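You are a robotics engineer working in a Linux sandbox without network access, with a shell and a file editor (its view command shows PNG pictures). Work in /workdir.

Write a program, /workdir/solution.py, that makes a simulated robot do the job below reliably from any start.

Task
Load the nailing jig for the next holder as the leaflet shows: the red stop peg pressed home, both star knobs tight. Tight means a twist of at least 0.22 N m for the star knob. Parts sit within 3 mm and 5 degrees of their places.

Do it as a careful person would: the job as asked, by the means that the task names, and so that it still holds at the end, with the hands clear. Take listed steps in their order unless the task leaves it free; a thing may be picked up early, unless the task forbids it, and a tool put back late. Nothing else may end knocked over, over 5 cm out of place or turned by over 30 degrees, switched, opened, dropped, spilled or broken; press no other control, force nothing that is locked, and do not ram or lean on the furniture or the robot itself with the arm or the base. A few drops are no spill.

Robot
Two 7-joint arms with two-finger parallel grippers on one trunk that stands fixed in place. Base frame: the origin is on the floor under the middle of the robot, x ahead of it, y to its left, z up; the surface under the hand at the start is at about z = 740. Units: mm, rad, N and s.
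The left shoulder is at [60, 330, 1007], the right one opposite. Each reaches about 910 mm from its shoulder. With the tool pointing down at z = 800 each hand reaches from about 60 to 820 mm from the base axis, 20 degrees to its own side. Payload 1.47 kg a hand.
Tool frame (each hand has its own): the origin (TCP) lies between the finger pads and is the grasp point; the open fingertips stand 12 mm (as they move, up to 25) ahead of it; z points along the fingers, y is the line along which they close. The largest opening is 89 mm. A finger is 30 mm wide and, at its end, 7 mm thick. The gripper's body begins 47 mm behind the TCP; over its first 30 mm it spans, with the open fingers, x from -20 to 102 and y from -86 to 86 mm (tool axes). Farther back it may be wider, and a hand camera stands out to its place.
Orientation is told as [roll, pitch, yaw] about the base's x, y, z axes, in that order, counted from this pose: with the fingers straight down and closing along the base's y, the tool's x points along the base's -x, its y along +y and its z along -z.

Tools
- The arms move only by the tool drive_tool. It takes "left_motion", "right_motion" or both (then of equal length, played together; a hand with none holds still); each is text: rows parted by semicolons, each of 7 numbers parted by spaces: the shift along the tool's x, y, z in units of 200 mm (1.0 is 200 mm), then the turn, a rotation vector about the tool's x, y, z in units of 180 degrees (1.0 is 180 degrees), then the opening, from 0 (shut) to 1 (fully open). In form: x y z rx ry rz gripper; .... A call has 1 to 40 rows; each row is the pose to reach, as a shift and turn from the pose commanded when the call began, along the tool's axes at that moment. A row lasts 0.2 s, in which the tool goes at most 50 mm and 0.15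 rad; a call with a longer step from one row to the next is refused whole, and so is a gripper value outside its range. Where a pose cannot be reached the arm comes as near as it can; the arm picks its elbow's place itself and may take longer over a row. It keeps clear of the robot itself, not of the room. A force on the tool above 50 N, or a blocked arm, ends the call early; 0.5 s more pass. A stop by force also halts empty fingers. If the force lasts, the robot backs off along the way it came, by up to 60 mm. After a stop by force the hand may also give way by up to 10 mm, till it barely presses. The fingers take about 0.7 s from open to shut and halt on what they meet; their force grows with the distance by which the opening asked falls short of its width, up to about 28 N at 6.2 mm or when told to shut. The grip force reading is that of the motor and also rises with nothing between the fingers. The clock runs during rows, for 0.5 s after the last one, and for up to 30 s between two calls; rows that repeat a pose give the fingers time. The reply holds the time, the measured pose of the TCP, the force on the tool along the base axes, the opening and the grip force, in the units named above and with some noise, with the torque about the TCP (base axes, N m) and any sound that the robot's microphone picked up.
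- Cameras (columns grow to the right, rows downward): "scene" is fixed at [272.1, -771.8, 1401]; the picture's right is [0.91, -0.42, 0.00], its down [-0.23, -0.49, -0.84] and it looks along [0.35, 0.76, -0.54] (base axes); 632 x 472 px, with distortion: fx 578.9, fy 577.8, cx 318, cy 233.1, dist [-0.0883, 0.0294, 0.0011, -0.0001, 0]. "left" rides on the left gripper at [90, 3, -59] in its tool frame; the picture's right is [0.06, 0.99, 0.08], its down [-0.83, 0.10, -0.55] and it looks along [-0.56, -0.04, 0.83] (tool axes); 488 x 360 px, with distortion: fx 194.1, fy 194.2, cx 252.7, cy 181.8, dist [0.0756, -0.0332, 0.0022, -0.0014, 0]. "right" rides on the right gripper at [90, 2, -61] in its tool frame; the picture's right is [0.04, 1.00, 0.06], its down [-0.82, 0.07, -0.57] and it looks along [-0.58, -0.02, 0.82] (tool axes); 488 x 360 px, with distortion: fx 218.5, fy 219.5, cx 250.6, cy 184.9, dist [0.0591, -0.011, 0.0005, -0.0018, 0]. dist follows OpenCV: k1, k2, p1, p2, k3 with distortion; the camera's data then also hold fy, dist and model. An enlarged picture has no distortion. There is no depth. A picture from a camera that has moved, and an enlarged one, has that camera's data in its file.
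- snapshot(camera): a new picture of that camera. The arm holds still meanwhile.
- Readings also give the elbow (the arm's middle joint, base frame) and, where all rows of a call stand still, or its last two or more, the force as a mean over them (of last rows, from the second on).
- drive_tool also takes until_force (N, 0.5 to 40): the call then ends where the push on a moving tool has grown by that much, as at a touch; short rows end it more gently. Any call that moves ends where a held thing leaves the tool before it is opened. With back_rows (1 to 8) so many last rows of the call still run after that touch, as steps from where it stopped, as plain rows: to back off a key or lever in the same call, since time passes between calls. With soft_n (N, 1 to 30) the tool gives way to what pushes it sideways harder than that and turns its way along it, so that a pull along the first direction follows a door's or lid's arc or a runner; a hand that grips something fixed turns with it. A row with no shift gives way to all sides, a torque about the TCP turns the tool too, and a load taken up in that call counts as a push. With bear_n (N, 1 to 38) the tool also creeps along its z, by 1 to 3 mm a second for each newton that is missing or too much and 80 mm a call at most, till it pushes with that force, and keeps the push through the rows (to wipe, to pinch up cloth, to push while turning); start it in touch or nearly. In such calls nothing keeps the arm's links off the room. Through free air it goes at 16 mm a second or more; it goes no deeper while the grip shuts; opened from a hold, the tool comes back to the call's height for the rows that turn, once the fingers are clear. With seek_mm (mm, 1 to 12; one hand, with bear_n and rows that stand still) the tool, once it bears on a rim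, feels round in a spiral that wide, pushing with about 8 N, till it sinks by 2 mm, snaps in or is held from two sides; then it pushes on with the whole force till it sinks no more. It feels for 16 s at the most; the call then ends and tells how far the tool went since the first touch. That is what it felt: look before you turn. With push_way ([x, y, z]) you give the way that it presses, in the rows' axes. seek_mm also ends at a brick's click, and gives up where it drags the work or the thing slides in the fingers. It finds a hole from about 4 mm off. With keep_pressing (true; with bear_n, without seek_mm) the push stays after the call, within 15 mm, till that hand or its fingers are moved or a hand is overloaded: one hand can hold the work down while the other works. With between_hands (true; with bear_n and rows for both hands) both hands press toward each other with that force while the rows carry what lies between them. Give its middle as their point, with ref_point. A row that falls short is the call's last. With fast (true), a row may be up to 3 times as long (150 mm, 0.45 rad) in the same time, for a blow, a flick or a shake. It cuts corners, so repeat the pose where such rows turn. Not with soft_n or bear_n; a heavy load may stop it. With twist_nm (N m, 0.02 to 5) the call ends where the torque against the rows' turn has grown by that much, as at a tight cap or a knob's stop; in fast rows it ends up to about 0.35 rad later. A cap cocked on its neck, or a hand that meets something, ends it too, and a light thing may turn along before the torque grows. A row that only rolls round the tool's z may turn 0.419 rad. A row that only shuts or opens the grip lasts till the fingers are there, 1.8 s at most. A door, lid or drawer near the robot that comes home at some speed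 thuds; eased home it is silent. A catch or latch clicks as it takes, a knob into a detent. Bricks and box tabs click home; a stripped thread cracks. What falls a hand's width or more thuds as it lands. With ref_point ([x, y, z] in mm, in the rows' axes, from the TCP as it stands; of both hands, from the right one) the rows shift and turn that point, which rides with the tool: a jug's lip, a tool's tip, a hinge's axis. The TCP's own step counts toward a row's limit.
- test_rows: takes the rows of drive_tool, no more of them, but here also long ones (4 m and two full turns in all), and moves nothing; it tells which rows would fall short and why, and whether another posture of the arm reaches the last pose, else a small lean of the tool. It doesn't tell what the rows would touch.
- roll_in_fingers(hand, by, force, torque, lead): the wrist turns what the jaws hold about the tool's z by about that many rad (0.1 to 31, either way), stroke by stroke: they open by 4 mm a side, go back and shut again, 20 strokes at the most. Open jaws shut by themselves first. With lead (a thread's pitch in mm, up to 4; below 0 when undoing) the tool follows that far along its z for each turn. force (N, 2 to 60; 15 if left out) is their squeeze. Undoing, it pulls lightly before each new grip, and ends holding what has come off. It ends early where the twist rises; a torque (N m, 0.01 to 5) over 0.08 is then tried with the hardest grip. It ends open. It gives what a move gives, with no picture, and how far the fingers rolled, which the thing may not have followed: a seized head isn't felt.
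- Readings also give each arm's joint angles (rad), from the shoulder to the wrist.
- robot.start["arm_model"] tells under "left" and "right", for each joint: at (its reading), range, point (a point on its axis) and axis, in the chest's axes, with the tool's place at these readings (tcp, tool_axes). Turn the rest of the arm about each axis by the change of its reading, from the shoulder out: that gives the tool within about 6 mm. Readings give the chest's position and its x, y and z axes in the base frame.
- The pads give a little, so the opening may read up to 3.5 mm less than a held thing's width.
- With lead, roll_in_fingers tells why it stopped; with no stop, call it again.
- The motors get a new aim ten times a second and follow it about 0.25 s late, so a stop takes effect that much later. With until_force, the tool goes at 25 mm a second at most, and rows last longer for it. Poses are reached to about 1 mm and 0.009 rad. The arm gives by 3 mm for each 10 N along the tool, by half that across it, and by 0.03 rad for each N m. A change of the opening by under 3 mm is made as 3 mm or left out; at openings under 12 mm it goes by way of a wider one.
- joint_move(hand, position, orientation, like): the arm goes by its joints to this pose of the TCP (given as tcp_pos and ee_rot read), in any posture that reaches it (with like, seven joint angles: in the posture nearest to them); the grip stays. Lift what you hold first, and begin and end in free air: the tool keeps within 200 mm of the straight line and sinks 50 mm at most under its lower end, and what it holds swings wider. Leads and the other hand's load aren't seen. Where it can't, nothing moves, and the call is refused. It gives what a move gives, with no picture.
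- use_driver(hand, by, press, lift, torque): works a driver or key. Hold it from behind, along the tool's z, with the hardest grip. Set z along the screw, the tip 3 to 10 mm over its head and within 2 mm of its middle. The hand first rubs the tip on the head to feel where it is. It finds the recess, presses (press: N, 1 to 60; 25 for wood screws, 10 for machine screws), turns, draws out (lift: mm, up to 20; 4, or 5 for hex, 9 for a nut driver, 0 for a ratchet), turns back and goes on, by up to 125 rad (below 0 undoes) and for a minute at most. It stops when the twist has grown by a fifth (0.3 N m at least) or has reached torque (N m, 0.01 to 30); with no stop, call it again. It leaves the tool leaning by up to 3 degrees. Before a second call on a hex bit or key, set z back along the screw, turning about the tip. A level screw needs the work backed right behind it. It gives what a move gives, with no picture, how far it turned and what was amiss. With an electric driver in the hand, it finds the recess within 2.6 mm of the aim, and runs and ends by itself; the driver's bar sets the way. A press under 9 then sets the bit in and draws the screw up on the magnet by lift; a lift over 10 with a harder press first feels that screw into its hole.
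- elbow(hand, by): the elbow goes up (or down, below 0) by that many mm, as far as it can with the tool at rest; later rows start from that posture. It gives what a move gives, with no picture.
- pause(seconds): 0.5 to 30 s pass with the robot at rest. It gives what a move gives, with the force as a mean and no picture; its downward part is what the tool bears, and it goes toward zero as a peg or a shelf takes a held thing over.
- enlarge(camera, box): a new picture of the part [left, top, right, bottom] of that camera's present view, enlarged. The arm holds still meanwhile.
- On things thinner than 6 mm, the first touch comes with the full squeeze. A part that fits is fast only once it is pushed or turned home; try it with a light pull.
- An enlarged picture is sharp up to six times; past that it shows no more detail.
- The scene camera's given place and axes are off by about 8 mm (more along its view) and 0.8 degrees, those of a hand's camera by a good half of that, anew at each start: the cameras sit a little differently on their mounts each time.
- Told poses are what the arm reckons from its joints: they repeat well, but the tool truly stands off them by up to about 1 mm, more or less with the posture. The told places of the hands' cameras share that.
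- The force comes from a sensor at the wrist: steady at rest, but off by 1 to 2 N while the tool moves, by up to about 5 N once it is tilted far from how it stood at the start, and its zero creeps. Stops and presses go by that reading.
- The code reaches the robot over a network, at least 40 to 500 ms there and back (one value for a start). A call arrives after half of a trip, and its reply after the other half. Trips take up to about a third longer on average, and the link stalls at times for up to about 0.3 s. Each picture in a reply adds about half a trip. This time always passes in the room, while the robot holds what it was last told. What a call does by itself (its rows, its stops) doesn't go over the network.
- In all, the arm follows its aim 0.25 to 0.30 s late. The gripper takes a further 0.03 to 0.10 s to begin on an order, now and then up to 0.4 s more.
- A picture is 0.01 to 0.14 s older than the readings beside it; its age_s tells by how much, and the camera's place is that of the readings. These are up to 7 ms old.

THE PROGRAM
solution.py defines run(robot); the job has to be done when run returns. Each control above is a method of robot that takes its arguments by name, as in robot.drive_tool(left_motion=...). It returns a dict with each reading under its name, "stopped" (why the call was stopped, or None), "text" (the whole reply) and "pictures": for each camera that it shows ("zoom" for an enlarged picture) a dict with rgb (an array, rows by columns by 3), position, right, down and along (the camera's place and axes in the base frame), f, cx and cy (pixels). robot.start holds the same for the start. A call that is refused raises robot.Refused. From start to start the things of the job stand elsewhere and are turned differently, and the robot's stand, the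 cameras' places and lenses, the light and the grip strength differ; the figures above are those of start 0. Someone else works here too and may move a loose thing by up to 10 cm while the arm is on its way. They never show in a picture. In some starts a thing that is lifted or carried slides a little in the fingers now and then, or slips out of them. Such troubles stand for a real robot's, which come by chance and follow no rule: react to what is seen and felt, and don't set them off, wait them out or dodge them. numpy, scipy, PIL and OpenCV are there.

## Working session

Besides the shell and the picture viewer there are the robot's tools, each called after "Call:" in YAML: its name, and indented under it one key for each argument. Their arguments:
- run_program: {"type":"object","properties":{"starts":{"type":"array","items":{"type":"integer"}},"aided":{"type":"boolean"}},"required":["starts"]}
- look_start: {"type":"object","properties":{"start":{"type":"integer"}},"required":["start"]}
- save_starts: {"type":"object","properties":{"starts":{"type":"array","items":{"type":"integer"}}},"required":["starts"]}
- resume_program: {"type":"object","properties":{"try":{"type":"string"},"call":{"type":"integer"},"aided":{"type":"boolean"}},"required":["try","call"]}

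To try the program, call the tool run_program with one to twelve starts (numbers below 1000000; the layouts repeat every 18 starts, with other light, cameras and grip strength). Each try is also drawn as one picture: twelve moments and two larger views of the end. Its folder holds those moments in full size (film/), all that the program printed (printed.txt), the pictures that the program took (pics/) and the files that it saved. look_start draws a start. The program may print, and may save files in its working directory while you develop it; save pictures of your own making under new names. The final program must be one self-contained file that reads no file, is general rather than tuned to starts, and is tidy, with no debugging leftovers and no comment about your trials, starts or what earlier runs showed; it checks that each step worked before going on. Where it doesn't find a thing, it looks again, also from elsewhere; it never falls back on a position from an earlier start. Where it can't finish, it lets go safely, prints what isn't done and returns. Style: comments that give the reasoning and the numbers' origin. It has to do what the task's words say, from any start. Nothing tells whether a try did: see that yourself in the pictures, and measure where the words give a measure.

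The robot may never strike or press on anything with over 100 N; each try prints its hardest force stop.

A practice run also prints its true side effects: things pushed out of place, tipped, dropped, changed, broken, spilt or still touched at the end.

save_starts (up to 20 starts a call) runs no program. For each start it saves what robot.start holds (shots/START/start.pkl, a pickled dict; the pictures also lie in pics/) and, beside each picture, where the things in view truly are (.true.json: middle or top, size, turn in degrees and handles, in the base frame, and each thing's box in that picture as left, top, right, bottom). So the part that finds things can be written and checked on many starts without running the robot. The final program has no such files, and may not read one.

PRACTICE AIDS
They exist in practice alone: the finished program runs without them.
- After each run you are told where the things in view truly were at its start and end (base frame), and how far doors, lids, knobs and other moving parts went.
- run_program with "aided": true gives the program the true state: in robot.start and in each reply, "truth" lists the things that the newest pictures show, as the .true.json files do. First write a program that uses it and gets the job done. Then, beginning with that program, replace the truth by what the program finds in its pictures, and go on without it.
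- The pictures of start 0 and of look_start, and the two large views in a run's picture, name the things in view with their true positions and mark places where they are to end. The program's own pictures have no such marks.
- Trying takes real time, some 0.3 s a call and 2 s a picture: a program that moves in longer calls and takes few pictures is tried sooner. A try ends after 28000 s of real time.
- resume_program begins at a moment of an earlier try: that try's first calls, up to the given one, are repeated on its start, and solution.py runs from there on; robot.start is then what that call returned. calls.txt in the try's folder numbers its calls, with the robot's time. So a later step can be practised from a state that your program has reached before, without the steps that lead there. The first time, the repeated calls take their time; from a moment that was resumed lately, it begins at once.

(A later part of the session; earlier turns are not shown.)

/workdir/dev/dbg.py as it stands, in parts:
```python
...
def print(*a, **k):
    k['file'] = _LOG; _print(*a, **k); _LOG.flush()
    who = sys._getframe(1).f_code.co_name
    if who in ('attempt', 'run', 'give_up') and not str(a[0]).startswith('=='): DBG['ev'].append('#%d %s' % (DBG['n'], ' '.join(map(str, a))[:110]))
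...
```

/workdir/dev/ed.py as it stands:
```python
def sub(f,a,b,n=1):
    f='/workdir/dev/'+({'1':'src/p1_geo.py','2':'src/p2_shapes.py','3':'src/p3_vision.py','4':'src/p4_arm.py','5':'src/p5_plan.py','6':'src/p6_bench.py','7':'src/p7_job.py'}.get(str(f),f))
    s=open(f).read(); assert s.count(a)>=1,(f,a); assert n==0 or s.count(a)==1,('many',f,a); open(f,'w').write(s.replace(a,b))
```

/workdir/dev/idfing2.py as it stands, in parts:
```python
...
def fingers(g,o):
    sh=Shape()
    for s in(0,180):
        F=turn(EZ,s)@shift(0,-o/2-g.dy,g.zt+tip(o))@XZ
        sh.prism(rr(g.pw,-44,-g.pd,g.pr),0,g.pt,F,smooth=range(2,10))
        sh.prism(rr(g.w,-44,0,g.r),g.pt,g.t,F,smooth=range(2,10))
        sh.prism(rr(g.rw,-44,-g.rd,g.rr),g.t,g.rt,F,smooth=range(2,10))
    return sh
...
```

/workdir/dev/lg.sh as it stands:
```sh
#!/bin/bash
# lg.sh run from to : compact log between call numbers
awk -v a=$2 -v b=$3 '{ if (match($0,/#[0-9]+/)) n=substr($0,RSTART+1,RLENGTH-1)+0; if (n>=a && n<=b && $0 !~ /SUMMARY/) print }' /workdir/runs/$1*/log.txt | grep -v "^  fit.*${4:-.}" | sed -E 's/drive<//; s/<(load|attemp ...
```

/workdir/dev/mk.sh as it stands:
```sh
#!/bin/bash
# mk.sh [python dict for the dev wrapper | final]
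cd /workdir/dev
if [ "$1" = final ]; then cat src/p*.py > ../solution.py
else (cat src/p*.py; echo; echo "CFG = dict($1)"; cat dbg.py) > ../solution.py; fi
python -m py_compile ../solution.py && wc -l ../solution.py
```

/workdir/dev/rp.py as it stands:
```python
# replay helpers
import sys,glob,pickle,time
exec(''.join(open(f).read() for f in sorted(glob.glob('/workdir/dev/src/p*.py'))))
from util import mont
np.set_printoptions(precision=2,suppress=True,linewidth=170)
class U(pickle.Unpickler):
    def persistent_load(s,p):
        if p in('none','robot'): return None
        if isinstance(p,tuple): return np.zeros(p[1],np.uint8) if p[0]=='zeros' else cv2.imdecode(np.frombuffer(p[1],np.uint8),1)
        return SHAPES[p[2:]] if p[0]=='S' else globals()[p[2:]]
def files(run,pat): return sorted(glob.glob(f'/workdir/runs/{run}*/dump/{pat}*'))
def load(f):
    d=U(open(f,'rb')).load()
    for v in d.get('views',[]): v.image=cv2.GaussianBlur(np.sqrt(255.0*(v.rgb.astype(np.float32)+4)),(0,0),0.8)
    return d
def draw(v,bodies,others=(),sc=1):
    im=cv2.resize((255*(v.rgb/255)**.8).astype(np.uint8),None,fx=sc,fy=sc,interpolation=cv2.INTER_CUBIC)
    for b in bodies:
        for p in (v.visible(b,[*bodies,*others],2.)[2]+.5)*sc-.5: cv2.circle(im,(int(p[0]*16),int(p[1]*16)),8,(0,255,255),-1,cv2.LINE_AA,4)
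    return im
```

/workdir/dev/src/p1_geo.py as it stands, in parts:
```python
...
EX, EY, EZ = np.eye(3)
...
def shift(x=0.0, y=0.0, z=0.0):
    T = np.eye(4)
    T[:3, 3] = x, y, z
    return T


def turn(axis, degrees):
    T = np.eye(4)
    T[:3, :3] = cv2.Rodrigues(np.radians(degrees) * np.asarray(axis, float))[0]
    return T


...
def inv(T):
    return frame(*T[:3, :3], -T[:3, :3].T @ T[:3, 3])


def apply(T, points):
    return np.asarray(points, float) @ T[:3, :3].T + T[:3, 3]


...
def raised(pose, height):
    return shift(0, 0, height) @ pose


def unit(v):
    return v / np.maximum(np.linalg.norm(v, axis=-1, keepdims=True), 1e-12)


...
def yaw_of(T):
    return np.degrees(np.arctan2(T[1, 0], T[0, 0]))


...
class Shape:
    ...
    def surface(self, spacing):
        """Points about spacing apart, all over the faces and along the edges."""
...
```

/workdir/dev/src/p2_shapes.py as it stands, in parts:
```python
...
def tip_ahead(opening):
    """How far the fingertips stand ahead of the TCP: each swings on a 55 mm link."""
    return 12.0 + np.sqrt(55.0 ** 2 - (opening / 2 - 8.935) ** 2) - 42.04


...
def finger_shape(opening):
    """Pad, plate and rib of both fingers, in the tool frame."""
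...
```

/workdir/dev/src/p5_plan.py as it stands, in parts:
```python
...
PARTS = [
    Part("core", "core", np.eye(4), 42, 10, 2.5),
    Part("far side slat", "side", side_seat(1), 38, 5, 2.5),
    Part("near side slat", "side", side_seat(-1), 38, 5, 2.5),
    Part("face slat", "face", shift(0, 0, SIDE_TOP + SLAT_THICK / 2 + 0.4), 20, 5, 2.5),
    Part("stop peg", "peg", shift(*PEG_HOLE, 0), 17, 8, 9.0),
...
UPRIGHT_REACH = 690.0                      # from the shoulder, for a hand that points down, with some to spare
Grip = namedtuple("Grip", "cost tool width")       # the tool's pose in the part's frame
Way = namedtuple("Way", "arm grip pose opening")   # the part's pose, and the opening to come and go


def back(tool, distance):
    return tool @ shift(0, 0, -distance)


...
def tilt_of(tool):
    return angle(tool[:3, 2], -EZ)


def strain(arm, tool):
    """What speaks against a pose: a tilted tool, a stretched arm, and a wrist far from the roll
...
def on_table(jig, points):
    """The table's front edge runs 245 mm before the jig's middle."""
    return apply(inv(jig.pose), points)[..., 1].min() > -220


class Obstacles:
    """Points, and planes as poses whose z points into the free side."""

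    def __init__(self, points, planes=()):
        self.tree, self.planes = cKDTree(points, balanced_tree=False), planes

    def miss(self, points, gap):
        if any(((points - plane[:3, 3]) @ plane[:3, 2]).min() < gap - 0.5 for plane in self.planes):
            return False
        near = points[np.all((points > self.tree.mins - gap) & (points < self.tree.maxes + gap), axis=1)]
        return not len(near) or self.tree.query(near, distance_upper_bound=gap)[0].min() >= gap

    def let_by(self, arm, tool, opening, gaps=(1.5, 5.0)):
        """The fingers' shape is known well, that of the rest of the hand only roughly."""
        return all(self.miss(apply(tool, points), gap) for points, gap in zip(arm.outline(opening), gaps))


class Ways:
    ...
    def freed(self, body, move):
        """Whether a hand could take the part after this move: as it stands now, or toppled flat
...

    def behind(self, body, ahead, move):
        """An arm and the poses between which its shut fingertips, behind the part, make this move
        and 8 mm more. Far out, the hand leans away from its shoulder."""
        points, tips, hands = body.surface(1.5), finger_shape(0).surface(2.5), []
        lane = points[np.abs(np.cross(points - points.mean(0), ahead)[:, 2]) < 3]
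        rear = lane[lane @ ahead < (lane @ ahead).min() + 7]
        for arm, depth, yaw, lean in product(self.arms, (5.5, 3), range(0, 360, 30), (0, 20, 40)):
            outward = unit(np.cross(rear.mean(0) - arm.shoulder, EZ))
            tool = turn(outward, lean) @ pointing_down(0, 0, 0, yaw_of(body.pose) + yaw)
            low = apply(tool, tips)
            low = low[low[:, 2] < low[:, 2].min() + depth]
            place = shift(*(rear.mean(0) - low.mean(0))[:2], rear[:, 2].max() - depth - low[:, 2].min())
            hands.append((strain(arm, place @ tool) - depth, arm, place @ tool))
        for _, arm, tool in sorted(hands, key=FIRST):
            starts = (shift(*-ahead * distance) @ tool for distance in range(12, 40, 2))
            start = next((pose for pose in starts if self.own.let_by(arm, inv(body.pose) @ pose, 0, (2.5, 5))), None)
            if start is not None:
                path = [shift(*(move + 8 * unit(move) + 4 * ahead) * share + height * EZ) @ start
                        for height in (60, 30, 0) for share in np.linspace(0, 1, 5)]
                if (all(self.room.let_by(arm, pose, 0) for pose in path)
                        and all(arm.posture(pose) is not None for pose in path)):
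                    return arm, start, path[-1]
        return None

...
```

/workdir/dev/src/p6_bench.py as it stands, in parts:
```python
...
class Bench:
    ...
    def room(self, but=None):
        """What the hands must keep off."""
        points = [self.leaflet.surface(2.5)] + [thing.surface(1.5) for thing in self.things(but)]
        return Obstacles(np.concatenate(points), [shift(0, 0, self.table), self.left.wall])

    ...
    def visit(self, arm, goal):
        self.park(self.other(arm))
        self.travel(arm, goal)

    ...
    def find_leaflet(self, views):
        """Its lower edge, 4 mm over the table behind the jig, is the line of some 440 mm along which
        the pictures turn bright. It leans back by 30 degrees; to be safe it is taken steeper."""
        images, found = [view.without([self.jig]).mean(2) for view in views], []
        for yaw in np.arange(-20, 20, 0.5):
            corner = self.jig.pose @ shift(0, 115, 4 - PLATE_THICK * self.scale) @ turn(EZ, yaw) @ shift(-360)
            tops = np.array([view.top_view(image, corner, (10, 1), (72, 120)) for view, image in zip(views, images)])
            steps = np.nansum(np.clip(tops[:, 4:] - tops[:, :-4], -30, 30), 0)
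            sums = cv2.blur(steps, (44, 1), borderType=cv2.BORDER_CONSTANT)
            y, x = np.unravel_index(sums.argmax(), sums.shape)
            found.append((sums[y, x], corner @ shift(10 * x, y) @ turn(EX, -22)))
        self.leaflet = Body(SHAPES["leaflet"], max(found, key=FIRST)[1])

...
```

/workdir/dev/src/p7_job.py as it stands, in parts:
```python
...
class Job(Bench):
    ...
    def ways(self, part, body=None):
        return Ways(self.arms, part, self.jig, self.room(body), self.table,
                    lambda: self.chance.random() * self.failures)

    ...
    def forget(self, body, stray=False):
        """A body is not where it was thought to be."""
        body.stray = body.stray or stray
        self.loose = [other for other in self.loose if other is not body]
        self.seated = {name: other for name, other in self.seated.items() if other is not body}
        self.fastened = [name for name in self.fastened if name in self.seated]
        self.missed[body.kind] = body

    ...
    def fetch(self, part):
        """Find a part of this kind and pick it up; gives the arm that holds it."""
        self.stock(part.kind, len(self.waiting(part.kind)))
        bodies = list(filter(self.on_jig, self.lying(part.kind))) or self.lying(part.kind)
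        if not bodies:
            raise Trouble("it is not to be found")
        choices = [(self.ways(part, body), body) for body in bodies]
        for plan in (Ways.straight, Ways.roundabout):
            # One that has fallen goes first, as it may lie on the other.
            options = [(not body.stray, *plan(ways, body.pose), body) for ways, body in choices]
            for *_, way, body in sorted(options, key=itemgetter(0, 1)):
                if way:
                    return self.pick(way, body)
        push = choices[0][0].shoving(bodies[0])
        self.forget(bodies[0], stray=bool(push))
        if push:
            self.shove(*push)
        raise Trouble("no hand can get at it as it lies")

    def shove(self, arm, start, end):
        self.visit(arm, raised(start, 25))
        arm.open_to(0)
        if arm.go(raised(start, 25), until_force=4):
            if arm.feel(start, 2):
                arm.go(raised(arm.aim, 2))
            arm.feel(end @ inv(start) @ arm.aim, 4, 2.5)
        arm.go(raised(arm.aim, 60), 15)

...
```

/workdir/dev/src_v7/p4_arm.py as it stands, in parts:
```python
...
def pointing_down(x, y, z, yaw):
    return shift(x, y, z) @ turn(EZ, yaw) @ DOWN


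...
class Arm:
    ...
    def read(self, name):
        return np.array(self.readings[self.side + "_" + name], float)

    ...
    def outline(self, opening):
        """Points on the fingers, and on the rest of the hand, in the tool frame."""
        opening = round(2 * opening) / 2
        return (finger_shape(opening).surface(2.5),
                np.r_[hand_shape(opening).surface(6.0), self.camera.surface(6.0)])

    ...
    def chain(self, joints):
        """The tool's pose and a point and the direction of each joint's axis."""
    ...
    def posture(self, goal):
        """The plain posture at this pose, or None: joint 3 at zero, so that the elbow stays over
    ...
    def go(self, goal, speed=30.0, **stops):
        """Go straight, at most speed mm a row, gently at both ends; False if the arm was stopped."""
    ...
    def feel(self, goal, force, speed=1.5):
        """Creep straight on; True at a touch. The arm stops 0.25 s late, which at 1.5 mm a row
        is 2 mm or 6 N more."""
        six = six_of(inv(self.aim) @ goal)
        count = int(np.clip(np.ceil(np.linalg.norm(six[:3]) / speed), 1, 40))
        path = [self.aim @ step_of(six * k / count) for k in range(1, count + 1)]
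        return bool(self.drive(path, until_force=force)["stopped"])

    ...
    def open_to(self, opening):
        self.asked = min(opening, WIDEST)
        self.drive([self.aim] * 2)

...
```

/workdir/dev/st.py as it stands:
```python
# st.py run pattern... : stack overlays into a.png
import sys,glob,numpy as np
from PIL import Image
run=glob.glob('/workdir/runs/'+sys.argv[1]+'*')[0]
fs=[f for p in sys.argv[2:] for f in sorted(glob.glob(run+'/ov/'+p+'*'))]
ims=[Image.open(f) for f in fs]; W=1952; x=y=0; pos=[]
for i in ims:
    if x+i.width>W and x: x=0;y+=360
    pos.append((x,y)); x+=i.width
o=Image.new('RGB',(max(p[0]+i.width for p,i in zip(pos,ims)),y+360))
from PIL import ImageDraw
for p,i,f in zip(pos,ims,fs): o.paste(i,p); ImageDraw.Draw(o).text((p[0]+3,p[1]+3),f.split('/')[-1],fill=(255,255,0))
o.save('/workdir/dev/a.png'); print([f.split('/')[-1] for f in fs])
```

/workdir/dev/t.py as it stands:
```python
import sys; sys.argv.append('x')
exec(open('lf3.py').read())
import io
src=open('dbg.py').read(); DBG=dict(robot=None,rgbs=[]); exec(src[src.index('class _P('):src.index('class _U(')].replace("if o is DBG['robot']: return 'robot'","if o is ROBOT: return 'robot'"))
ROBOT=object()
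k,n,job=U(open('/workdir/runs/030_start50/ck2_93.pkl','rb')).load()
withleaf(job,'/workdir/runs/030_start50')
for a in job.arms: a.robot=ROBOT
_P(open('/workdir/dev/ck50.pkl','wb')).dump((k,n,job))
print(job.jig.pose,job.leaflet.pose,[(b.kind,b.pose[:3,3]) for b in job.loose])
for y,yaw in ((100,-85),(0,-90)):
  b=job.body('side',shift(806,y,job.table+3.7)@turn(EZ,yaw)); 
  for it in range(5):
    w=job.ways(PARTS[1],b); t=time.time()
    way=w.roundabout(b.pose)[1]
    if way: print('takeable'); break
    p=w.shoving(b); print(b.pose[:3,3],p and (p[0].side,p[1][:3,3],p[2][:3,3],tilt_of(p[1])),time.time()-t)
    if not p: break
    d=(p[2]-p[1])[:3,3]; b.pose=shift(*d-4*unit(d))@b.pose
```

```bash
cd /workdir/dev; cat > t2.py <<'EOF'
exec(open('rp.py').read())
import collections
k,n,job=U(open('ck50.pkl','rb')).load()
body=job.body('side',shift(802,100,job.table+3.7)@turn(EZ,-87)); self=job.ways(PARTS[1],body)
for bearing in (0,180):
  for dist in (62,120,190):
        ahead=turn(EZ, yaw_of(body.pose) + bearing)[:3, 0]; move=dist*ahead; C=collections.Counter()
        P=body.surface(3.);P=.85*P+.15*P.mean(0)+3*EZ
        print(bearing,dist,[self.room.miss(P + step * ahead, 0.7) for step in np.linspace(dist, 5, 5)])
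        points, tips, hands = body.surface(1.5), finger_shape(0).surface(2.5), []
        lane = points[np.abs(np.cross(points - points.mean(0), ahead)[:, 2]) < 3]
        rear = lane[lane @ ahead < (lane @ ahead).min() + 7]
        for arm, depth, yaw, lean in product(self.arms, (5.5,), range(0, 360, 30), (0, 20, 40)):
            outward = unit(np.cross(rear.mean(0) - arm.shoulder, EZ))
            tool = turn(outward, lean) @ pointing_down(0, 0, 0, yaw_of(body.pose) + yaw)
            low = apply(tool, tips)
            low = low[low[:, 2] < low[:, 2].min() + depth]
            tool = shift(*(rear.mean(0) - low.mean(0))[:2], rear[:, 2].max() - depth - low[:, 2].min())@tool
            starts = (shift(*-ahead * distance) @ tool for distance in range(12, 40, 2))
            start = next((pose for pose in starts if self.own.let_by(arm, inv(body.pose) @ pose, 0, (2.5, 5))), None)
            if start is None: C[arm.side,lean,'nostart']+=1; continue
            path = [shift(*(move + 8 * unit(move) + 4 * ahead) * share + height * EZ) @ start for height in (60, 30, 0) for share in np.linspace(0, 1, 5)]
            C[arm.side,lean,all(self.room.let_by(arm, pose, 0) for pose in path),all(arm.posture(pose) is not None for pose in path)]+=1
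        print(dict(C))
a=job.left
for z in (775,835):
  for lean in (0,10,20,30,40):
    print(z,lean,[max([0]+[x for x in range(600,900,10) if a.posture(shift(60+x,330,z)@turn(EY,-lean)@pointing_down(0,0,0,yaw)) is not None]) for yaw in (60,)])
EOF
python t2.py
```

```text
0 62 [np.True_, np.True_, np.True_, np.True_, np.True_]
{('left', 0, True, False): 3, ('left', 20, False, True): 11, ('left', 40, False, True): 10, ('left', 0, False, False): 9, ('left', 20, False, False): 1, ('left', 40, False, False): 2, ('right', 0, True, False): 3, ('right', 20, False, False): 12, ('right', 40, False, False): 12, ('right', 0, False, False): 9}
0 120 [np.True_, np.True_, np.True_, np.True_, np.True_]
{('left', 0, True, False): 2, ('left', 20, False, True): 11, ('left', 40, False, True): 9, ('left', 0, False, False): 10, ('left', 40, False, False): 3, ('left', 20, False, False): 1, ('right', 0, True, False): 2, ('right', 20, False, False): 12, ('right', 40, False, False): 12, ('right', 0, False, False): 10}
0 190 [np.True_, np.True_, np.True_, np.True_, np.True_]
{('left', 0, True, False): 2, ('left', 20, False, False): 12, ('left', 40, False, True): 9, ('left', 0, False, False): 10, ('left', 40, False, False): 3, ('right', 0, True, False): 2, ('right', 20, False, False): 12, ('right', 40, False, False): 12, ('right', 0, False, False): 10}
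180 62 [np.True_, np.True_, np.True_, np.True_, np.True_]
{('left', 0, True, False): 2, ('left', 20, False, True): 4, ('left', 40, False, True): 10, ('left', 0, False, False): 10, ('left', 20, False, False): 8, ('left', 40, False, False): 2, ('right', 0, True, False): 2, ('right', 20, False, False): 12, ('right', 40, False, True): 11, ('right', 0, False, False): 10, ('right', 40, False, False): 1}
180 120 [np.True_, np.True_, np.True_, np.True_, np.True_]
{('left', 0, True, False): 2, ('left', 20, False, True): 4, ('left', 40, False, True): 9, ('left', 0, False, False): 10, ('left', 20, False, False): 8, ('left', 40, False, False): 3, ('right', 0, True, False): 2, ('right', 20, False, False): 12, ('right', 40, False, False): 12, ('right', 0, False, False): 10}
180 190 [np.True_, np.True_, np.True_, np.True_, np.True_]
{('left', 0, True, False): 2, ('left', 20, False, True): 4, ('left', 40, False, True): 8, ('left', 0, False, False): 10, ('left', 20, False, False): 8, ('left', 40, False, False): 4, ('right', 0, True, False): 2, ('right', 20, False, False): 12, ('right', 40, False, False): 12, ('right', 0, False, False): 10}
775 0 [720]
775 10 [760]
775 20 [800]
775 30 [830]
775 40 [850]
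835 0 [720]
835 10 [760]
835 20 [800]
835 30 [830]
835 40 [860]
```

```bash
cd /workdir/dev; sed -i 's/(0, 20, 40)):/(15, 20, 25,30)):/; s/^body=job/job.leaflet.pose=job.leaflet.pose@turn(EX,-5)\nbody=job/; s/for dist in (62,120,190)/for dist in (120,190)/; s/print(dict(C))/print({k:v for k,v in C.items() if k[2]==True})/' t2.py; python t2.py | head -8; grep -l leaflet ../shots/*/pics/*.true.json | head -30 | while read f; do python - "$f" <<'EOF'
import json,sys
d=json.load(open(sys.argv[1])); L=d if isinstance(d,list) else d.get('things',d)
print([ (t.get('middle'),t.get('size'),t.get('turn')) for t in L if 'leaflet' in str(t)])
EOF
done | sort -u
```

```text
0 120 [np.True_, np.True_, np.True_, np.True_, np.True_]
{}
0 190 [np.True_, np.True_, np.True_, np.True_, np.True_]
{}
180 120 [np.True_, np.True_, np.True_, np.True_, np.True_]
{}
180 190 [np.True_, np.True_, np.True_, np.True_, np.True_]
{}
```

```bash
cd /workdir/dev; python - <<'EOF'
s=open('t2.py').read()
s=s.replace("            C[arm.side,lean,all(","""            if arm.side=='left' and dist==120 and all(arm.posture(pose) is not None for pose in path[-5:]):
                H=np.concatenate(arm.outline(0)); out=[]
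                for pose in path[-5::2]:
                    d,i=self.room.tree.query(apply(pose,H)); j=d<5; out.append('%3d'%j.sum()+(str(H[j].mean(0).round())+str(self.room.tree.data[i[j]].mean(0).round()) if j.any() else ''))
                if lean in(20,30): print(yaw,lean,*out)
            C[arm.side,lean,all(""")
s=s[:s.index('a=job.left')]
open('t3.py','w').write(s)
EOF
python t3.py
```

```text
0 120 [np.True_, np.True_, np.True_, np.True_, np.True_]
0 20   0  34[-18. -54. -77.][719. 101. 833.]  30[ -4. -53. -85.][719.  51. 840.]
0 30   0  37[-18. -45. -69.][720. 103. 817.]  57[  7. -44. -78.][720.  64. 821.]
30 20   0  33[ 12. -57. -79.][720. 101. 836.]  32[ 72. -24. -80.][720. 103. 829.]
30 30   0  39[ 15. -51. -77.][714. 104. 821.] 111[ 58. -28. -75.][716.  86. 812.]
90 20   0 117[100.  -5. -77.][684. 103. 818.] 106[103. -10. -72.][685.  32. 813.]
90 30   0 130[ 94.  -7. -82.][679. 105. 806.] 124[ 84.  -2. -85.][689.  46. 812.]
120 20  24[119.   2. -89.][672. 123. 833.]  57[103.   5. -69.][693.  68. 816.]  55[100.   1. -74.][699.   0. 823.]
120 30  62[110. -15. -83.][680. 118. 817.] 128[105.  -5. -77.][685.  62. 810.] 153[ 85.   4. -82.][698.  16. 818.]
150 20  18[104.   9. -62.][719. 100. 823.]  24[ 91.  11. -83.][719.  47. 843.]   0
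150 30  11[101.   5. -54.][719. 101. 808.]  49[ 74.  11. -88.][712.  67. 838.]  50[  6.  48. -80.][720.  77. 822.]
180 20   0  33[ 18.  55. -77.][718. 101. 833.]  29[  1.  53. -86.][719.  55. 840.]
180 30   0  35[ 17.  46. -67.][720. 104. 815.]  63[ -9.  43. -79.][720.  67. 822.]
210 20   0  37[-13.  57. -79.][720. 101. 836.]   9[-61.  22. -91.][721.  98. 843.]
210 30   0  39[-13.  52. -75.][715. 103. 820.]  40[-18.  40. -87.][719.  49. 834.]
240 20   0  14[-40.  42. -85.][721.  99. 841.]  10[-37.  56. -86.][720.  17. 842.]
240 30   0  14[-37.  38. -77.][718. 101. 823.]  46[-41.  19. -92.][719.  55. 835.]
270 20   0  11[-58.  13. -87.][719. 100. 842.]  11[102. -14. -52.][888.  69. 857.]
270 30   0  37[-41.  19. -91.][720. 100. 840.]  18[ -40.  -19. -100.][720.  71. 843.]
300 20   0  13[-60. -14. -88.][717. 100. 842.]   0
300 30   0  12[-44.  -1. -91.][720. 102. 841.]  38[-34. -25. -92.][720.  63. 837.]
330 20   0  13[-40. -37. -83.][720. 103. 839.]   4[-60. -23. -89.][721.  15. 847.]
330 30   0  45[-40. -27. -95.][711. 104. 841.]  57[-13. -43. -81.][720.  68. 824.]
{}
0 190 [np.True_, np.True_, np.True_, np.True_, np.True_]
{}
180 120 [np.True_, np.True_, np.True_, np.True_, np.True_]
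0 20  30[-14. -57. -81.][720.  14. 837.]  32[  7. -56. -78.][719. 100. 832.]   0
0 30  45[ -3. -49. -77.][719.  27. 822.]  34[  7. -47. -69.][720. 102. 814.]   0
30 30 133[ 70. -31. -70.][714.  72. 802.]   9[ 26. -41. -74.][720.  98. 820.]   0
120 30  18[102.   8. -96.][679. -15. 828.] 106[ 97.   3. -75.][690.  45. 813.] 129[101.  -6. -77.][687. 102. 818.]
150 20  21[ 39.  45. -83.][719.  13. 837.]  46[ 36.  44. -77.][719.  80. 832.]   6[ 76.  11. -82.][722.  99. 846.]
150 30  42[ 15.  42. -85.][720.  39. 827.]  60[ 38.  35. -67.][720.  79. 814.]  20[ 76.  10. -72.][719. 101. 830.]
180 20  31[ 14.  57. -81.][720.  13. 837.]  40[ -9.  56. -78.][719. 100. 832.]   0
180 30  38[  7.  50. -73.][719.  23. 819.]  34[ -6.  48. -68.][720. 101. 812.]   0
210 30  43[-12.  55. -78.][718.  14. 825.]  13[-24.  41. -75.][720.  98. 822.]   0
240 30  14[-38.  46. -78.][718.  14. 825.]  30[-40.  25. -89.][718. 101. 834.]   0
270 30  35[-47. -10. -98.][719.  51. 840.]  21[-44.   5. -94.][720. 100. 841.]   0
300 30  11[-56. -13. -85.][717.  13. 830.]  32[-40. -26. -88.][718.  99. 832.]   0
330 20  19[-39. -45. -83.][719.  15. 837.]  33[-18. -54. -76.][719. 102. 829.]   0
330 30  55[-21. -38. -86.][720.  33. 830.]  43[-16. -45. -70.][720. 102. 813.]   0
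{}
180 190 [np.True_, np.True_, np.True_, np.True_, np.True_]
{}
```

```bash
cd /workdir/dev; cat > e.py <<'EOF'
s=open('src/p5_plan.py').read()
i=s.index('    def behind(self, body, ahead, move):')
s=s[:i]+'''    def stroke(self, hands, move, dragging):
        """The easiest of these hands (arm, pose) that can make the move with shut fingers."""
        for arm, start in sorted(hands, key=lambda hand: strain(*hand) + hand[1][2, 3] * (not dragging)):
            path = [shift(*move * share + height * EZ) @ start
                    for height in (60, 30, 0) for share in np.linspace(0, 1, 5)]
            if (all(self.room.let_by(arm, pose, 0) for pose in path)
                    and all(arm.posture(pose) is not None for pose in path)):
                return Stroke(arm, start, move, dragging)
        return None

    def push(self, body, ahead, move):
        """With the fingertips behind the part, and 8 mm to spare."""
        points, hands = lane(body, ahead), []
        rear = points[points @ ahead < (points @ ahead).min() + 7]
        for arm, depth, yaw in product(self.arms, (5.5, 3), yaw_of(body.pose) + np.arange(0, 360, 30)):
            tool = back(pointing_down(*rear.mean(0)[:2], rear[:, 2].max() - depth, yaw), tip_ahead(0))
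            starts = (shift(*-ahead * distance) @ tool for distance in range(12, 40, 2))
            hands += islice(((arm, start) for start in starts
                             if self.own.let_by(arm, inv(body.pose) @ start, 0, (2.5, 5))), 1)
        return self.stroke(hands, move + 8 * unit(move) + 4 * ahead, False)

    def drag(self, body, ahead, move):
        """With the fingertips on the part's leading end; a hand that leans reaches further."""
        points = lane(body, ahead)
        front = points[np.abs(points @ ahead - np.percentile(points @ ahead, 80)) < 4]
        spot = np.r_[front.mean(0)[:2], front[:, 2].max()]
        hands = [(arm, back(shift(*spot) @ turn(unit(np.cross(spot - arm.shoulder, EZ)), lean)
                            @ pointing_down(0, 0, 0, yaw), tip_ahead(0)))
                 for arm, lean, yaw in product(self.arms, (0, 12, 24, 36), range(0, 360, 15))]
        return self.stroke(hands, move, True)

    def shoving(self, body):
        """The shortest push that frees a hemmed-in part. One that is out of reach is dragged as near
        to a shoulder as there is room."""
        def far(move):
            return min(np.linalg.norm((body.pose[:3, 3] + move - arm.shoulder)[:2]) for arm in self.arms)
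        points, moves = body.surface(3.0), []
        points = 0.85 * points + 0.15 * points.mean(0) + 3 * EZ      # it may brush along things
        # In the notch at a slat's end the fingers can also push at a slant.
        for distance, (bearing, slant) in product((15, 30, 45, 62, 120, 180),
                                                  [(90, 0), (270, 0), *product((0, 180), (0, -35, 35))]):
            ahead, way = (turn(EZ, yaw_of(body.pose) + bearing + more)[:3, 0] for more in (0, slant))
            if ((way[0] > 0.5 or on_table(self.jig, body.pose[:3, 3] + distance * way))
                    and all(self.room.miss(points + step * way, 0.7) for step in np.linspace(distance, 5, 5))):
                moves.append((ahead, distance * way))
        pushes = (self.push(body, ahead, move) for ahead, move in moves
                  if np.linalg.norm(move) < 100 and self.freed(body, move))
        drags = (self.drag(body, ahead, move) for ahead, move in sorted(moves, key=lambda m: far(m[1]))
                 if far(0) > max(far(move) + 5, UPRIGHT_REACH))
        return next(filter(None, chain(pushes, drags)), None)
'''
open('src/p5_plan.py','w').write(s)
from ed import sub
sub(5,'''

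def back(tool, distance):''','''Stroke = namedtuple("Stroke", "arm start move dragging")       # of shut fingers that shift a part


def back(tool, distance):''')
sub(5,"to come and go\nStroke","to come and go\nStroke") if "to come and go\nStroke" in open('src/p5_plan.py').read() else sub(5,"to come and goStroke","to come and go\nStroke")
sub(5,'''class Obstacles:''','''def lane(body, ahead):
    """The points of the body's surface in a strip through its middle."""
    points = body.surface(1.5)
    return points[np.abs(np.cross(points - points.mean(0), ahead)[:, 2]) < 3]


class Obstacles:''')
sub(7,'''        push = choices[0][0].shoving(bodies[0])
        self.forget(bodies[0], stray=bool(push))
        if push:
            self.shove(*push)
''','''        ways, body = choices[0]
        stroke = ways.shoving(body)
        self.forget(body, stray=bool(stroke))
        if stroke:
            body.pose = shift(*stroke.move) @ body.pose
            self.shove(*stroke)
''')
sub(7,'''    def shove(self, arm, start, end):
        self.visit(arm, raised(start, 25))
        arm.open_to(0)
        if arm.go(raised(start, 25), until_force=4):
            if arm.feel(start, 2):
                arm.go(raised(arm.aim, 2))
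            arm.feel(end @ inv(start) @ arm.aim, 4, 2.5)
''','''    def shove(self, arm, start, move, dragging):
        """Fingers that drag keep the few newtons of their touch; those that push stay clear below."""
        self.visit(arm, raised(start, 25))
        arm.open_to(0)
        if arm.go(raised(start, 25), until_force=4):
            if arm.feel(raised(start, -5 * dragging), 2) and not dragging:
                arm.go(raised(arm.aim, 2))
            arm.feel(shift(*move) @ arm.aim, 10 if dragging else 4, 2.5)
''')
sub(6,"turn(EX, -22)","turn(EX, -25)")
EOF
python e.py; grep -n -B2 -A3 "^Stroke" src/p5_plan.py; python - <<'EOF'
s=open('/workdir/dev/t.py').read()
s=s.replace("p[2][:3,3],tilt_of(p[1])","p[2],p[3],tilt_of(p[1])").replace("d=(p[2]-p[1])[:3,3]","d=p[2]").replace("(0,-90))","(0,-90),(50,-90))")
open('/workdir/dev/t.py','w').write(s)
EOF
python t.py | tail -n +8
```

```text
35-Grip = namedtuple("Grip", "cost tool width")       # the tool's pose in the part's frame
36-Way = namedtuple("Way", "arm grip pose opening")   # the part's pose, and the opening to come and go
37:Stroke = namedtuple("Stroke", "arm start move dragging")       # of shut fingers that shift a part
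38-
39-
40-def back(tool, distance):
[806.   100.   752.61] ('left', array([797.74, 141.25, 779.9 ]), array([-15.69, 179.32,   0.  ]), True, np.float64(12.000000000000018)) 1.8230726718902588
[790.66 275.33 752.61] ('left', array([782.25, 315.43, 779.9 ]), array([-77.13,  91.93,   0.  ]), True, np.float64(11.999999999999988)) 17.363299131393433
takeable
[806.     0.   752.61] ('right', array([796.74, -44.72, 778.33]), array([-17.21, -24.57,   0.  ]), True, np.float64(23.99999999999999)) 8.909470081329346
[791.09 -21.3  752.61] ('right', array([781.77, -65.84, 778.33]), array([  0., -45.,   0.]), True, np.float64(23.99999999999999)) 12.95803689956665
[791.09 -62.3  752.61] ('right', array([ 786.21, -104.95,  779.9 ]), array([  0., -15.,   0.]), True, np.float64(11.999999999999988)) 7.246893882751465
[791.09 -73.3  752.61] None 7.462383985519409
[806.    50.   752.61] None 32.71773362159729
```

```bash
cd /workdir/dev; ./mk.sh "resume='/workdir/dev/ck50.pkl', until=4"
```

```text
2171 ../solution.py
```

Call:
resume_program:
  try: "030_start50"
  call: 93

```text
start 50: the program ran to its end; ended at 854 s after 351 calls; force stops 0; side effects: none; picture: runs/035_start50/film.png
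truly, at the start (base frame, mm): side slat middle [657.0, 327.0, 779.0], turned 92.0 degrees; side slat middle [570.0, 326.0, 779.0], turned -88.0 degrees; tapered core middle [597.0, -177.0, 777.0], turned -82.0 degrees; face slat middle [613.0, 327.0, 796.0], turned 92.0 degrees; nail guide middle [760.0, -233.0, 762.0], turned -116.0 degrees; stop peg middle [532.0, 145.0, 804.0], turned -40.0 degrees; star knob middle [517.0, -16.0, 757.0], turned -78.0 degrees; star knob middle [484.0, -111.0, 757.0], turned -98.0 degrees; peg block middle [532.0, 145.0, 760.0], turned -43.0 degrees; slat stand middle [613.0, 327.0, 761.0], turned -88.0 degrees
truly, at the end (base frame, mm): side slat middle [808.0, 136.0, 753.0], turned -81.0 degrees; side slat middle [710.0, 57.0, 806.0], turned -90.0 degrees; tapered core middle [675.0, 54.0, 794.0], turned -86.0 degrees; face slat middle [613.0, 327.0, 796.0], turned 92.0 degrees; nail guide middle [760.0, -233.0, 762.0], turned -116.0 degrees; stop peg middle [532.0, 145.0, 804.0], turned -40.0 degrees; star knob middle [517.0, -16.0, 757.0], turned -78.0 degrees; star knob middle [484.0, -111.0, 757.0], turned -98.0 degrees; peg block middle [532.0, 145.0, 760.0], turned -43.0 degrees; slat stand middle [613.0, 327.0, 761.0], turned -88.0 degrees
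steps 3 calls 444 cpu 79 | #154 Could not seat the near side slat: no hand can get at it as it lies. | #191 Could not seat the near side slat: no hand can get at it as it lies. | #228 Could not seat the near side slat: no hand can get at it as it lies. | #274 Could not seat the near side slat: no hand can get at it as it lies. | #296 Could not seat the near side slat: no hand can get at it as it lies. | #344 Could not seat the near side slat: no hand can get at it as it lies. | #392 Could not seat the near side slat: no hand can get at it as it lies. | #440 Could not seat the near side slat: no hand can get at it as it lies. | #444 Not done: seat the near side slat; seat the face slat; seat the stop peg; press the stop peg home; seat the na
```

```bash
cd /workdir/dev; W=170 ./lg.sh 035_start50 93 300 | grep "shove\|is_there\|WAY\|Could"; python st.py 035_start50 '*is_there*' | cut -c1-300
```

```text
 see #106 is_there side 0.75 at [806.7 99.1 751.4] yaw -85.2 moved [0.44 0.02 -0.94] [0.72 3.64 179.56] 
 WAY straight ('left', 'cost 1.9', 'w 7.2 op 17.2', 'tips', array([-21.4, 11. , 0.]), 'tilt 7 yaw -88') cpu 0.3
 WAY straight None cpu 0.1
 WAY placing ('left', 'cost 1.9', 'w 7.2 op 31.2', 'tips', array([-21.4, 11. , 0.]), 'tilt 0 yaw -90') cpu 0.0
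 WAY straight None cpu 0.1
 WAY roundabout None cpu 0.1
 #149 t284 l swing<travel<visit<shove [794.8 141.3 914.] yaw -60.8 tilt 12.2 F [-0.4 0.5 0.6] op 31.3 
 #150 t286 l open_to<shove<fetch [794.7 141.6 912.5] yaw -60.6 tilt 12.1 F [-0.6 0.6 -0.2] op 0.0 
 #151 t291 l go<shove<fetch [798.2 140. 803.3] yaw -60.6 tilt 12.1 F [-0.4 0.5 0.] op 0.0 uf4 
 #152 t295 l feel<shove<fetch [798.6 140.3 782.7] yaw -60.6 tilt 12.1 F [-0.7 0.6 0.8] op 0.0 uf2 r17 TOUCH
 #153 t304 l feel<shove<fetch [783.3 319.9 783.] yaw -60.6 tilt 12.1 F [-0.6 0.6 0.1] op 0.0 uf10 
 #154 t307 l go<shove<fetch [783.1 320.1 843.1] yaw -60.6 tilt 12.1 F [-0.4 0.5 -0.2] op 0.0 
Could not seat the near side slat: no hand can get at it as it lies.
 see #170 is_there side 0.94 at [649.5 321.1 759.4] yaw -84.5 moved [-0. -0.4 0.11] [-0.67 10.53 179.6] 
 see #183 is_there side 0.89 at [650.1 318.5 756.] yaw 88.3 moved [-6.35 -2.93 -5.48] [0.65 0.04 -179.89] 
 see #185 is_there side 0.81 at [805.7 113.9 751.9] yaw -84.6 moved [0.01 3.77 -8.85] [-0.05 1.3 179.27] 
 WAY straight None cpu 0.1
 WAY roundabout None cpu 0.1
 #186 t357 l swing<travel<visit<shove [797.2 155.3 910.3] yaw -60.5 tilt 11.9 F [-0.9 1.2 0.6] op 0.0 
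 #187 t358 l open_to<shove<fetch [797. 155. 909.8] yaw -60.6 tilt 11.9 F [-0.4 0.7 0.2] op 0.0 
 #188 t363 l go<shove<fetch [796.9 155.4 804.] yaw -60.6 tilt 11.9 F [-0.7 0.6 0.1] op 0.0 uf4 
 #189 t368 l feel<shove<fetch [797. 155.4 782.4] yaw -60.6 tilt 11.9 F [-0.5 0.4 0.6] op 0.0 uf2 r17 TOUCH
 #190 t377 l feel<shove<fetch [779.2 334.6 781.3] yaw -60.6 tilt 11.9 F [-0.4 0.3 0.] op 0.0 uf10 
 #191 t379 l go<shove<fetch [779.9 334.3 841.9] yaw -60.6 tilt 11.9 F [-0.4 0.5 -0.2] op 0.0 
Could not seat the near side slat: no hand can get at it as it lies.
 see #207 is_there side 0.33 at [796.4 177.8 751.1] yaw 103.3 moved [-0.14 -0.33 0.19] [2.41 2.74 -179.82] 
 see #209 is_there side 0.79 at [647.7 354.3 763.4] yaw 88.3 moved [3.74 -2.55 -4.01] [-0.28 0.23 -179.84] 
 see #222 is_there side 0.84 at [805.9 120.8 750.1] yaw -84.8 moved [0.18 -0.71 -0.71] [0.87 2.41 179.75] 
 WAY straight None cpu 0.1
 WAY roundabout None cpu 0.1
 #223 t430 l swing<travel<visit<shove [797.4 161.6 910.4] yaw -60.7 tilt 12.2 F [-0.3 0.6 0.] op 0.0 
 #224 t431 l open_to<shove<fetch [797.2 161.7 909.9] yaw -60.8 tilt 12.2 F [-0.4 0.5 0.] op 0.0 
 #225 t436 l go<shove<fetch [797.2 162.1 801.9] yaw -60.8 tilt 12.2 F [-0.4 0.5 0.2] op 0.0 uf4 
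 #226 t440 l feel<shove<fetch [797.1 161.9 782.3] yaw -60.8 tilt 12.0 F [-0.8 0.6 1.] op 0.0 uf2 r16 TOUCH
 #227 t449 l feel<shove<fetch [780.4 341.4 781.4] yaw -60.8 tilt 12.1 F [-0.6 0.4 0.1] op 0.0 uf10 
 #228 t451 l go<shove<fetch [780.9 341.5 841.8] yaw -60.8 tilt 12.2 F [-0.4 0.6 -0.1] op 0.0 
Could not seat the near side slat: no hand can get at it as it lies.
 see #244 is_there side 0.52 at [806. 123.1 749.3] yaw 102.6 moved [0.11 0.15 0.47] [-0.79 -2.2 179.79] 
 see #268 is_there side 0.83 at [805.7 121. 750.] yaw -84.8 moved [0.17 -0.53 -0.71] [1. 2.48 179.66] 
 WAY straight None cpu 0.1
 WAY roundabout None cpu 0.1
 #269 t512 l swing<travel<visit<shove [797.4 163. 909.6] yaw -60.4 tilt 11.9 F [-0.3 0.2 0.1] op 0.0 
 #270 t514 l open_to<shove<fetch [797.3 163. 909.8] yaw -60.5 tilt 11.9 F [-0.3 0.3 0.3] op 0.0 
 #271 t519 l go<shove<fetch [796.9 162.4 802.] yaw -60.5 tilt 11.9 F [-0.1 0.5 0.5] op 0.0 uf4 
 #272 t523 l feel<shove<fetch [797.4 162.3 782.2] yaw -60.5 tilt 11.9 F [-0.6 0.4 0.5] op 0.0 uf2 r16 TOUCH
 #273 t532 l feel<shove<fetch [781.9 341.3 782.1] yaw -60.5 tilt 11.9 F [-0.6 0.7 -0.2] op 0.0 uf10 
 #274 t534 l go<shove<fetch [780.8 341.4 842.7] yaw -60.5 tilt 11.9 F [-0.5 0.3 -0.1] op 0.0 
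Could not seat the near side slat: no hand can get at it as it lies.
 see #290 is_there side 0.80 at [805.7 121. 750.2] yaw -84.8 moved [-1.54 3. 2.94] [1.28 -2.91 -179.38] 
 WAY straight None cpu 0.1
 WAY roundabout None cpu 0.1
 #291 t568 l swing<travel<visit<shove [797. 162.7 910.2] yaw -60.7 tilt 11.9 F [-0.2 0.2 0.] op 0.0 
 #292 t570 l open_to<shove<fetch [796.9 162.6 910.] yaw -60.8 tilt 11.9 F [-0.3 0.2 0.] op 0.0 
 #293 t575 l go<shove<fetch [796.8 162.2 801.8] yaw -60.7 tilt 11.8 F [-0.6 0. 0.1] op 0.0 uf4 
 #294 t579 l feel<shove<fetch [797.4 162.3 782.5] yaw -60.7 tilt 11.8 F [-0.7 0.2 0.4] op 0.0 uf2 r16 TOUCH
 #295 t588 l feel<shove<fetch [779.7 341.4 782.1] yaw -60.7 tilt 11.9 F [-0.4 0.5 -0.1] op 0.0 uf10 
 #296 t590 l go<shove<fetch [779.9 341.3 842.4] yaw -60.8 tilt 11.9 F [-0.5 0.5 -0.2] op 0.0 
Could not seat the near side slat: no hand can get at it as it lies.
['106_is_there_side_1.jpg', '170_is_there_side_9.jpg', '183_is_there_side_11.jpg', '185_is_there_side_12.jpg', '207_is_there_side_13.jpg', '209_is_there_side_14.jpg', '222_is_there_side_16.jpg', '244_is_there_side_18.jpg', '268_is_there_side_20.jpg', '290_is_there_side_22.jpg', '312_is_there_side_24
```

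```bash
cd /workdir/dev; ls; wc -l src/*; cat mk.sh; cat lg.sh; ls ../runs | tail -20
```

```text
a.png
b.png
cal_test.py
calib.py
ck50.pkl
dbg.py
e.py
e1.py
e2.py
e3.py
e4.py
e5.py
ed.py
evset.py
geo.py
ident.py
idfing.py
idfing2.py
idjig.py
idjig2.py
idparts.py
idslat.py
jig0.pkl
jig1.pkl
jig2.pkl
keep0.pkl
keep1.pkl
kin.py
lf.py
lf2.py
lf3.py
lg.sh
lib0.py
mk.sh
mkset.py
mont.py
ms.py
off.py
ph.py
ph0.png
ph0_0.png
ph0_1.png
ph1.png
ph1_0.png
ph1_1.png
ph2.png
ph2.py
ph3.png
ph_0.txt
ph_1.txt
plan_test.py
rp.py
set0.pkl
set1.pkl
sheet.py
sheet0.png
sheet1.png
sheet2.png
src
src_v1
src_v2
src_v3
src_v4
src_v5
src_v6
src_v7
st.py
t.py
t2.py
t3.py
t_block.py
t_knob.py
t_knob2.py
t_knob3.py
t_scour.py
util.py
x_drop.py
x_drop2.py
x_flip.py
x_torque.py
   205 src/p1_geo.py
   173 src/p2_shapes.py
   398 src/p3_vision.py
   200 src/p4_arm.py
   319 src/p5_plan.py
   307 src/p6_bench.py
   424 src/p7_job.py
  2026 total
#!/bin/bash
# mk.sh [python dict for the dev wrapper | final]
cd /workdir/dev
if [ "$1" = final ]; then cat src/p*.py > ../solution.py
else (cat src/p*.py; echo; echo "CFG = dict($1)"; cat dbg.py) > ../solution.py; fi
python -m py_compile ../solution.py && wc -l ../solution.py
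#!/bin/bash
# lg.sh run from to : compact log between call numbers
awk -v a=$2 -v b=$3 '{ if (match($0,/#[0-9]+/)) n=substr($0,RSTART+1,RLENGTH-1)+0; if (n>=a && n<=b && $0 !~ /SUMMARY/) print }' /workdir/runs/$1*/log.txt | grep -v "^  fit.*${4:-.}" | sed -E 's/drive<//; s/<(load|attempt|<lambda>|_dattempt)//g; s/ov\/[^ ]*//; s/ +/ /g; s/\[ /[/g; s/ \]/]/g; s/\{.until_force.: ([0-9.]+)\}/uf\1/; s/stopped in row ([0-9]+) \((left|right) hand\):/r\1/; s/ M \[[^]]*\]//; s/ gf [0-9.-]+//' | cut -c1-${W:-210}
030_start52
030_start53
030_start54
030_start55
030_start56
030_start57
030_start58
030_start59
030_start60
031_start39
031_start44
031_start45
031_start49
031_start51
031_start56
031_start57
032_start44
033_start54
034_start54
035_start50
```

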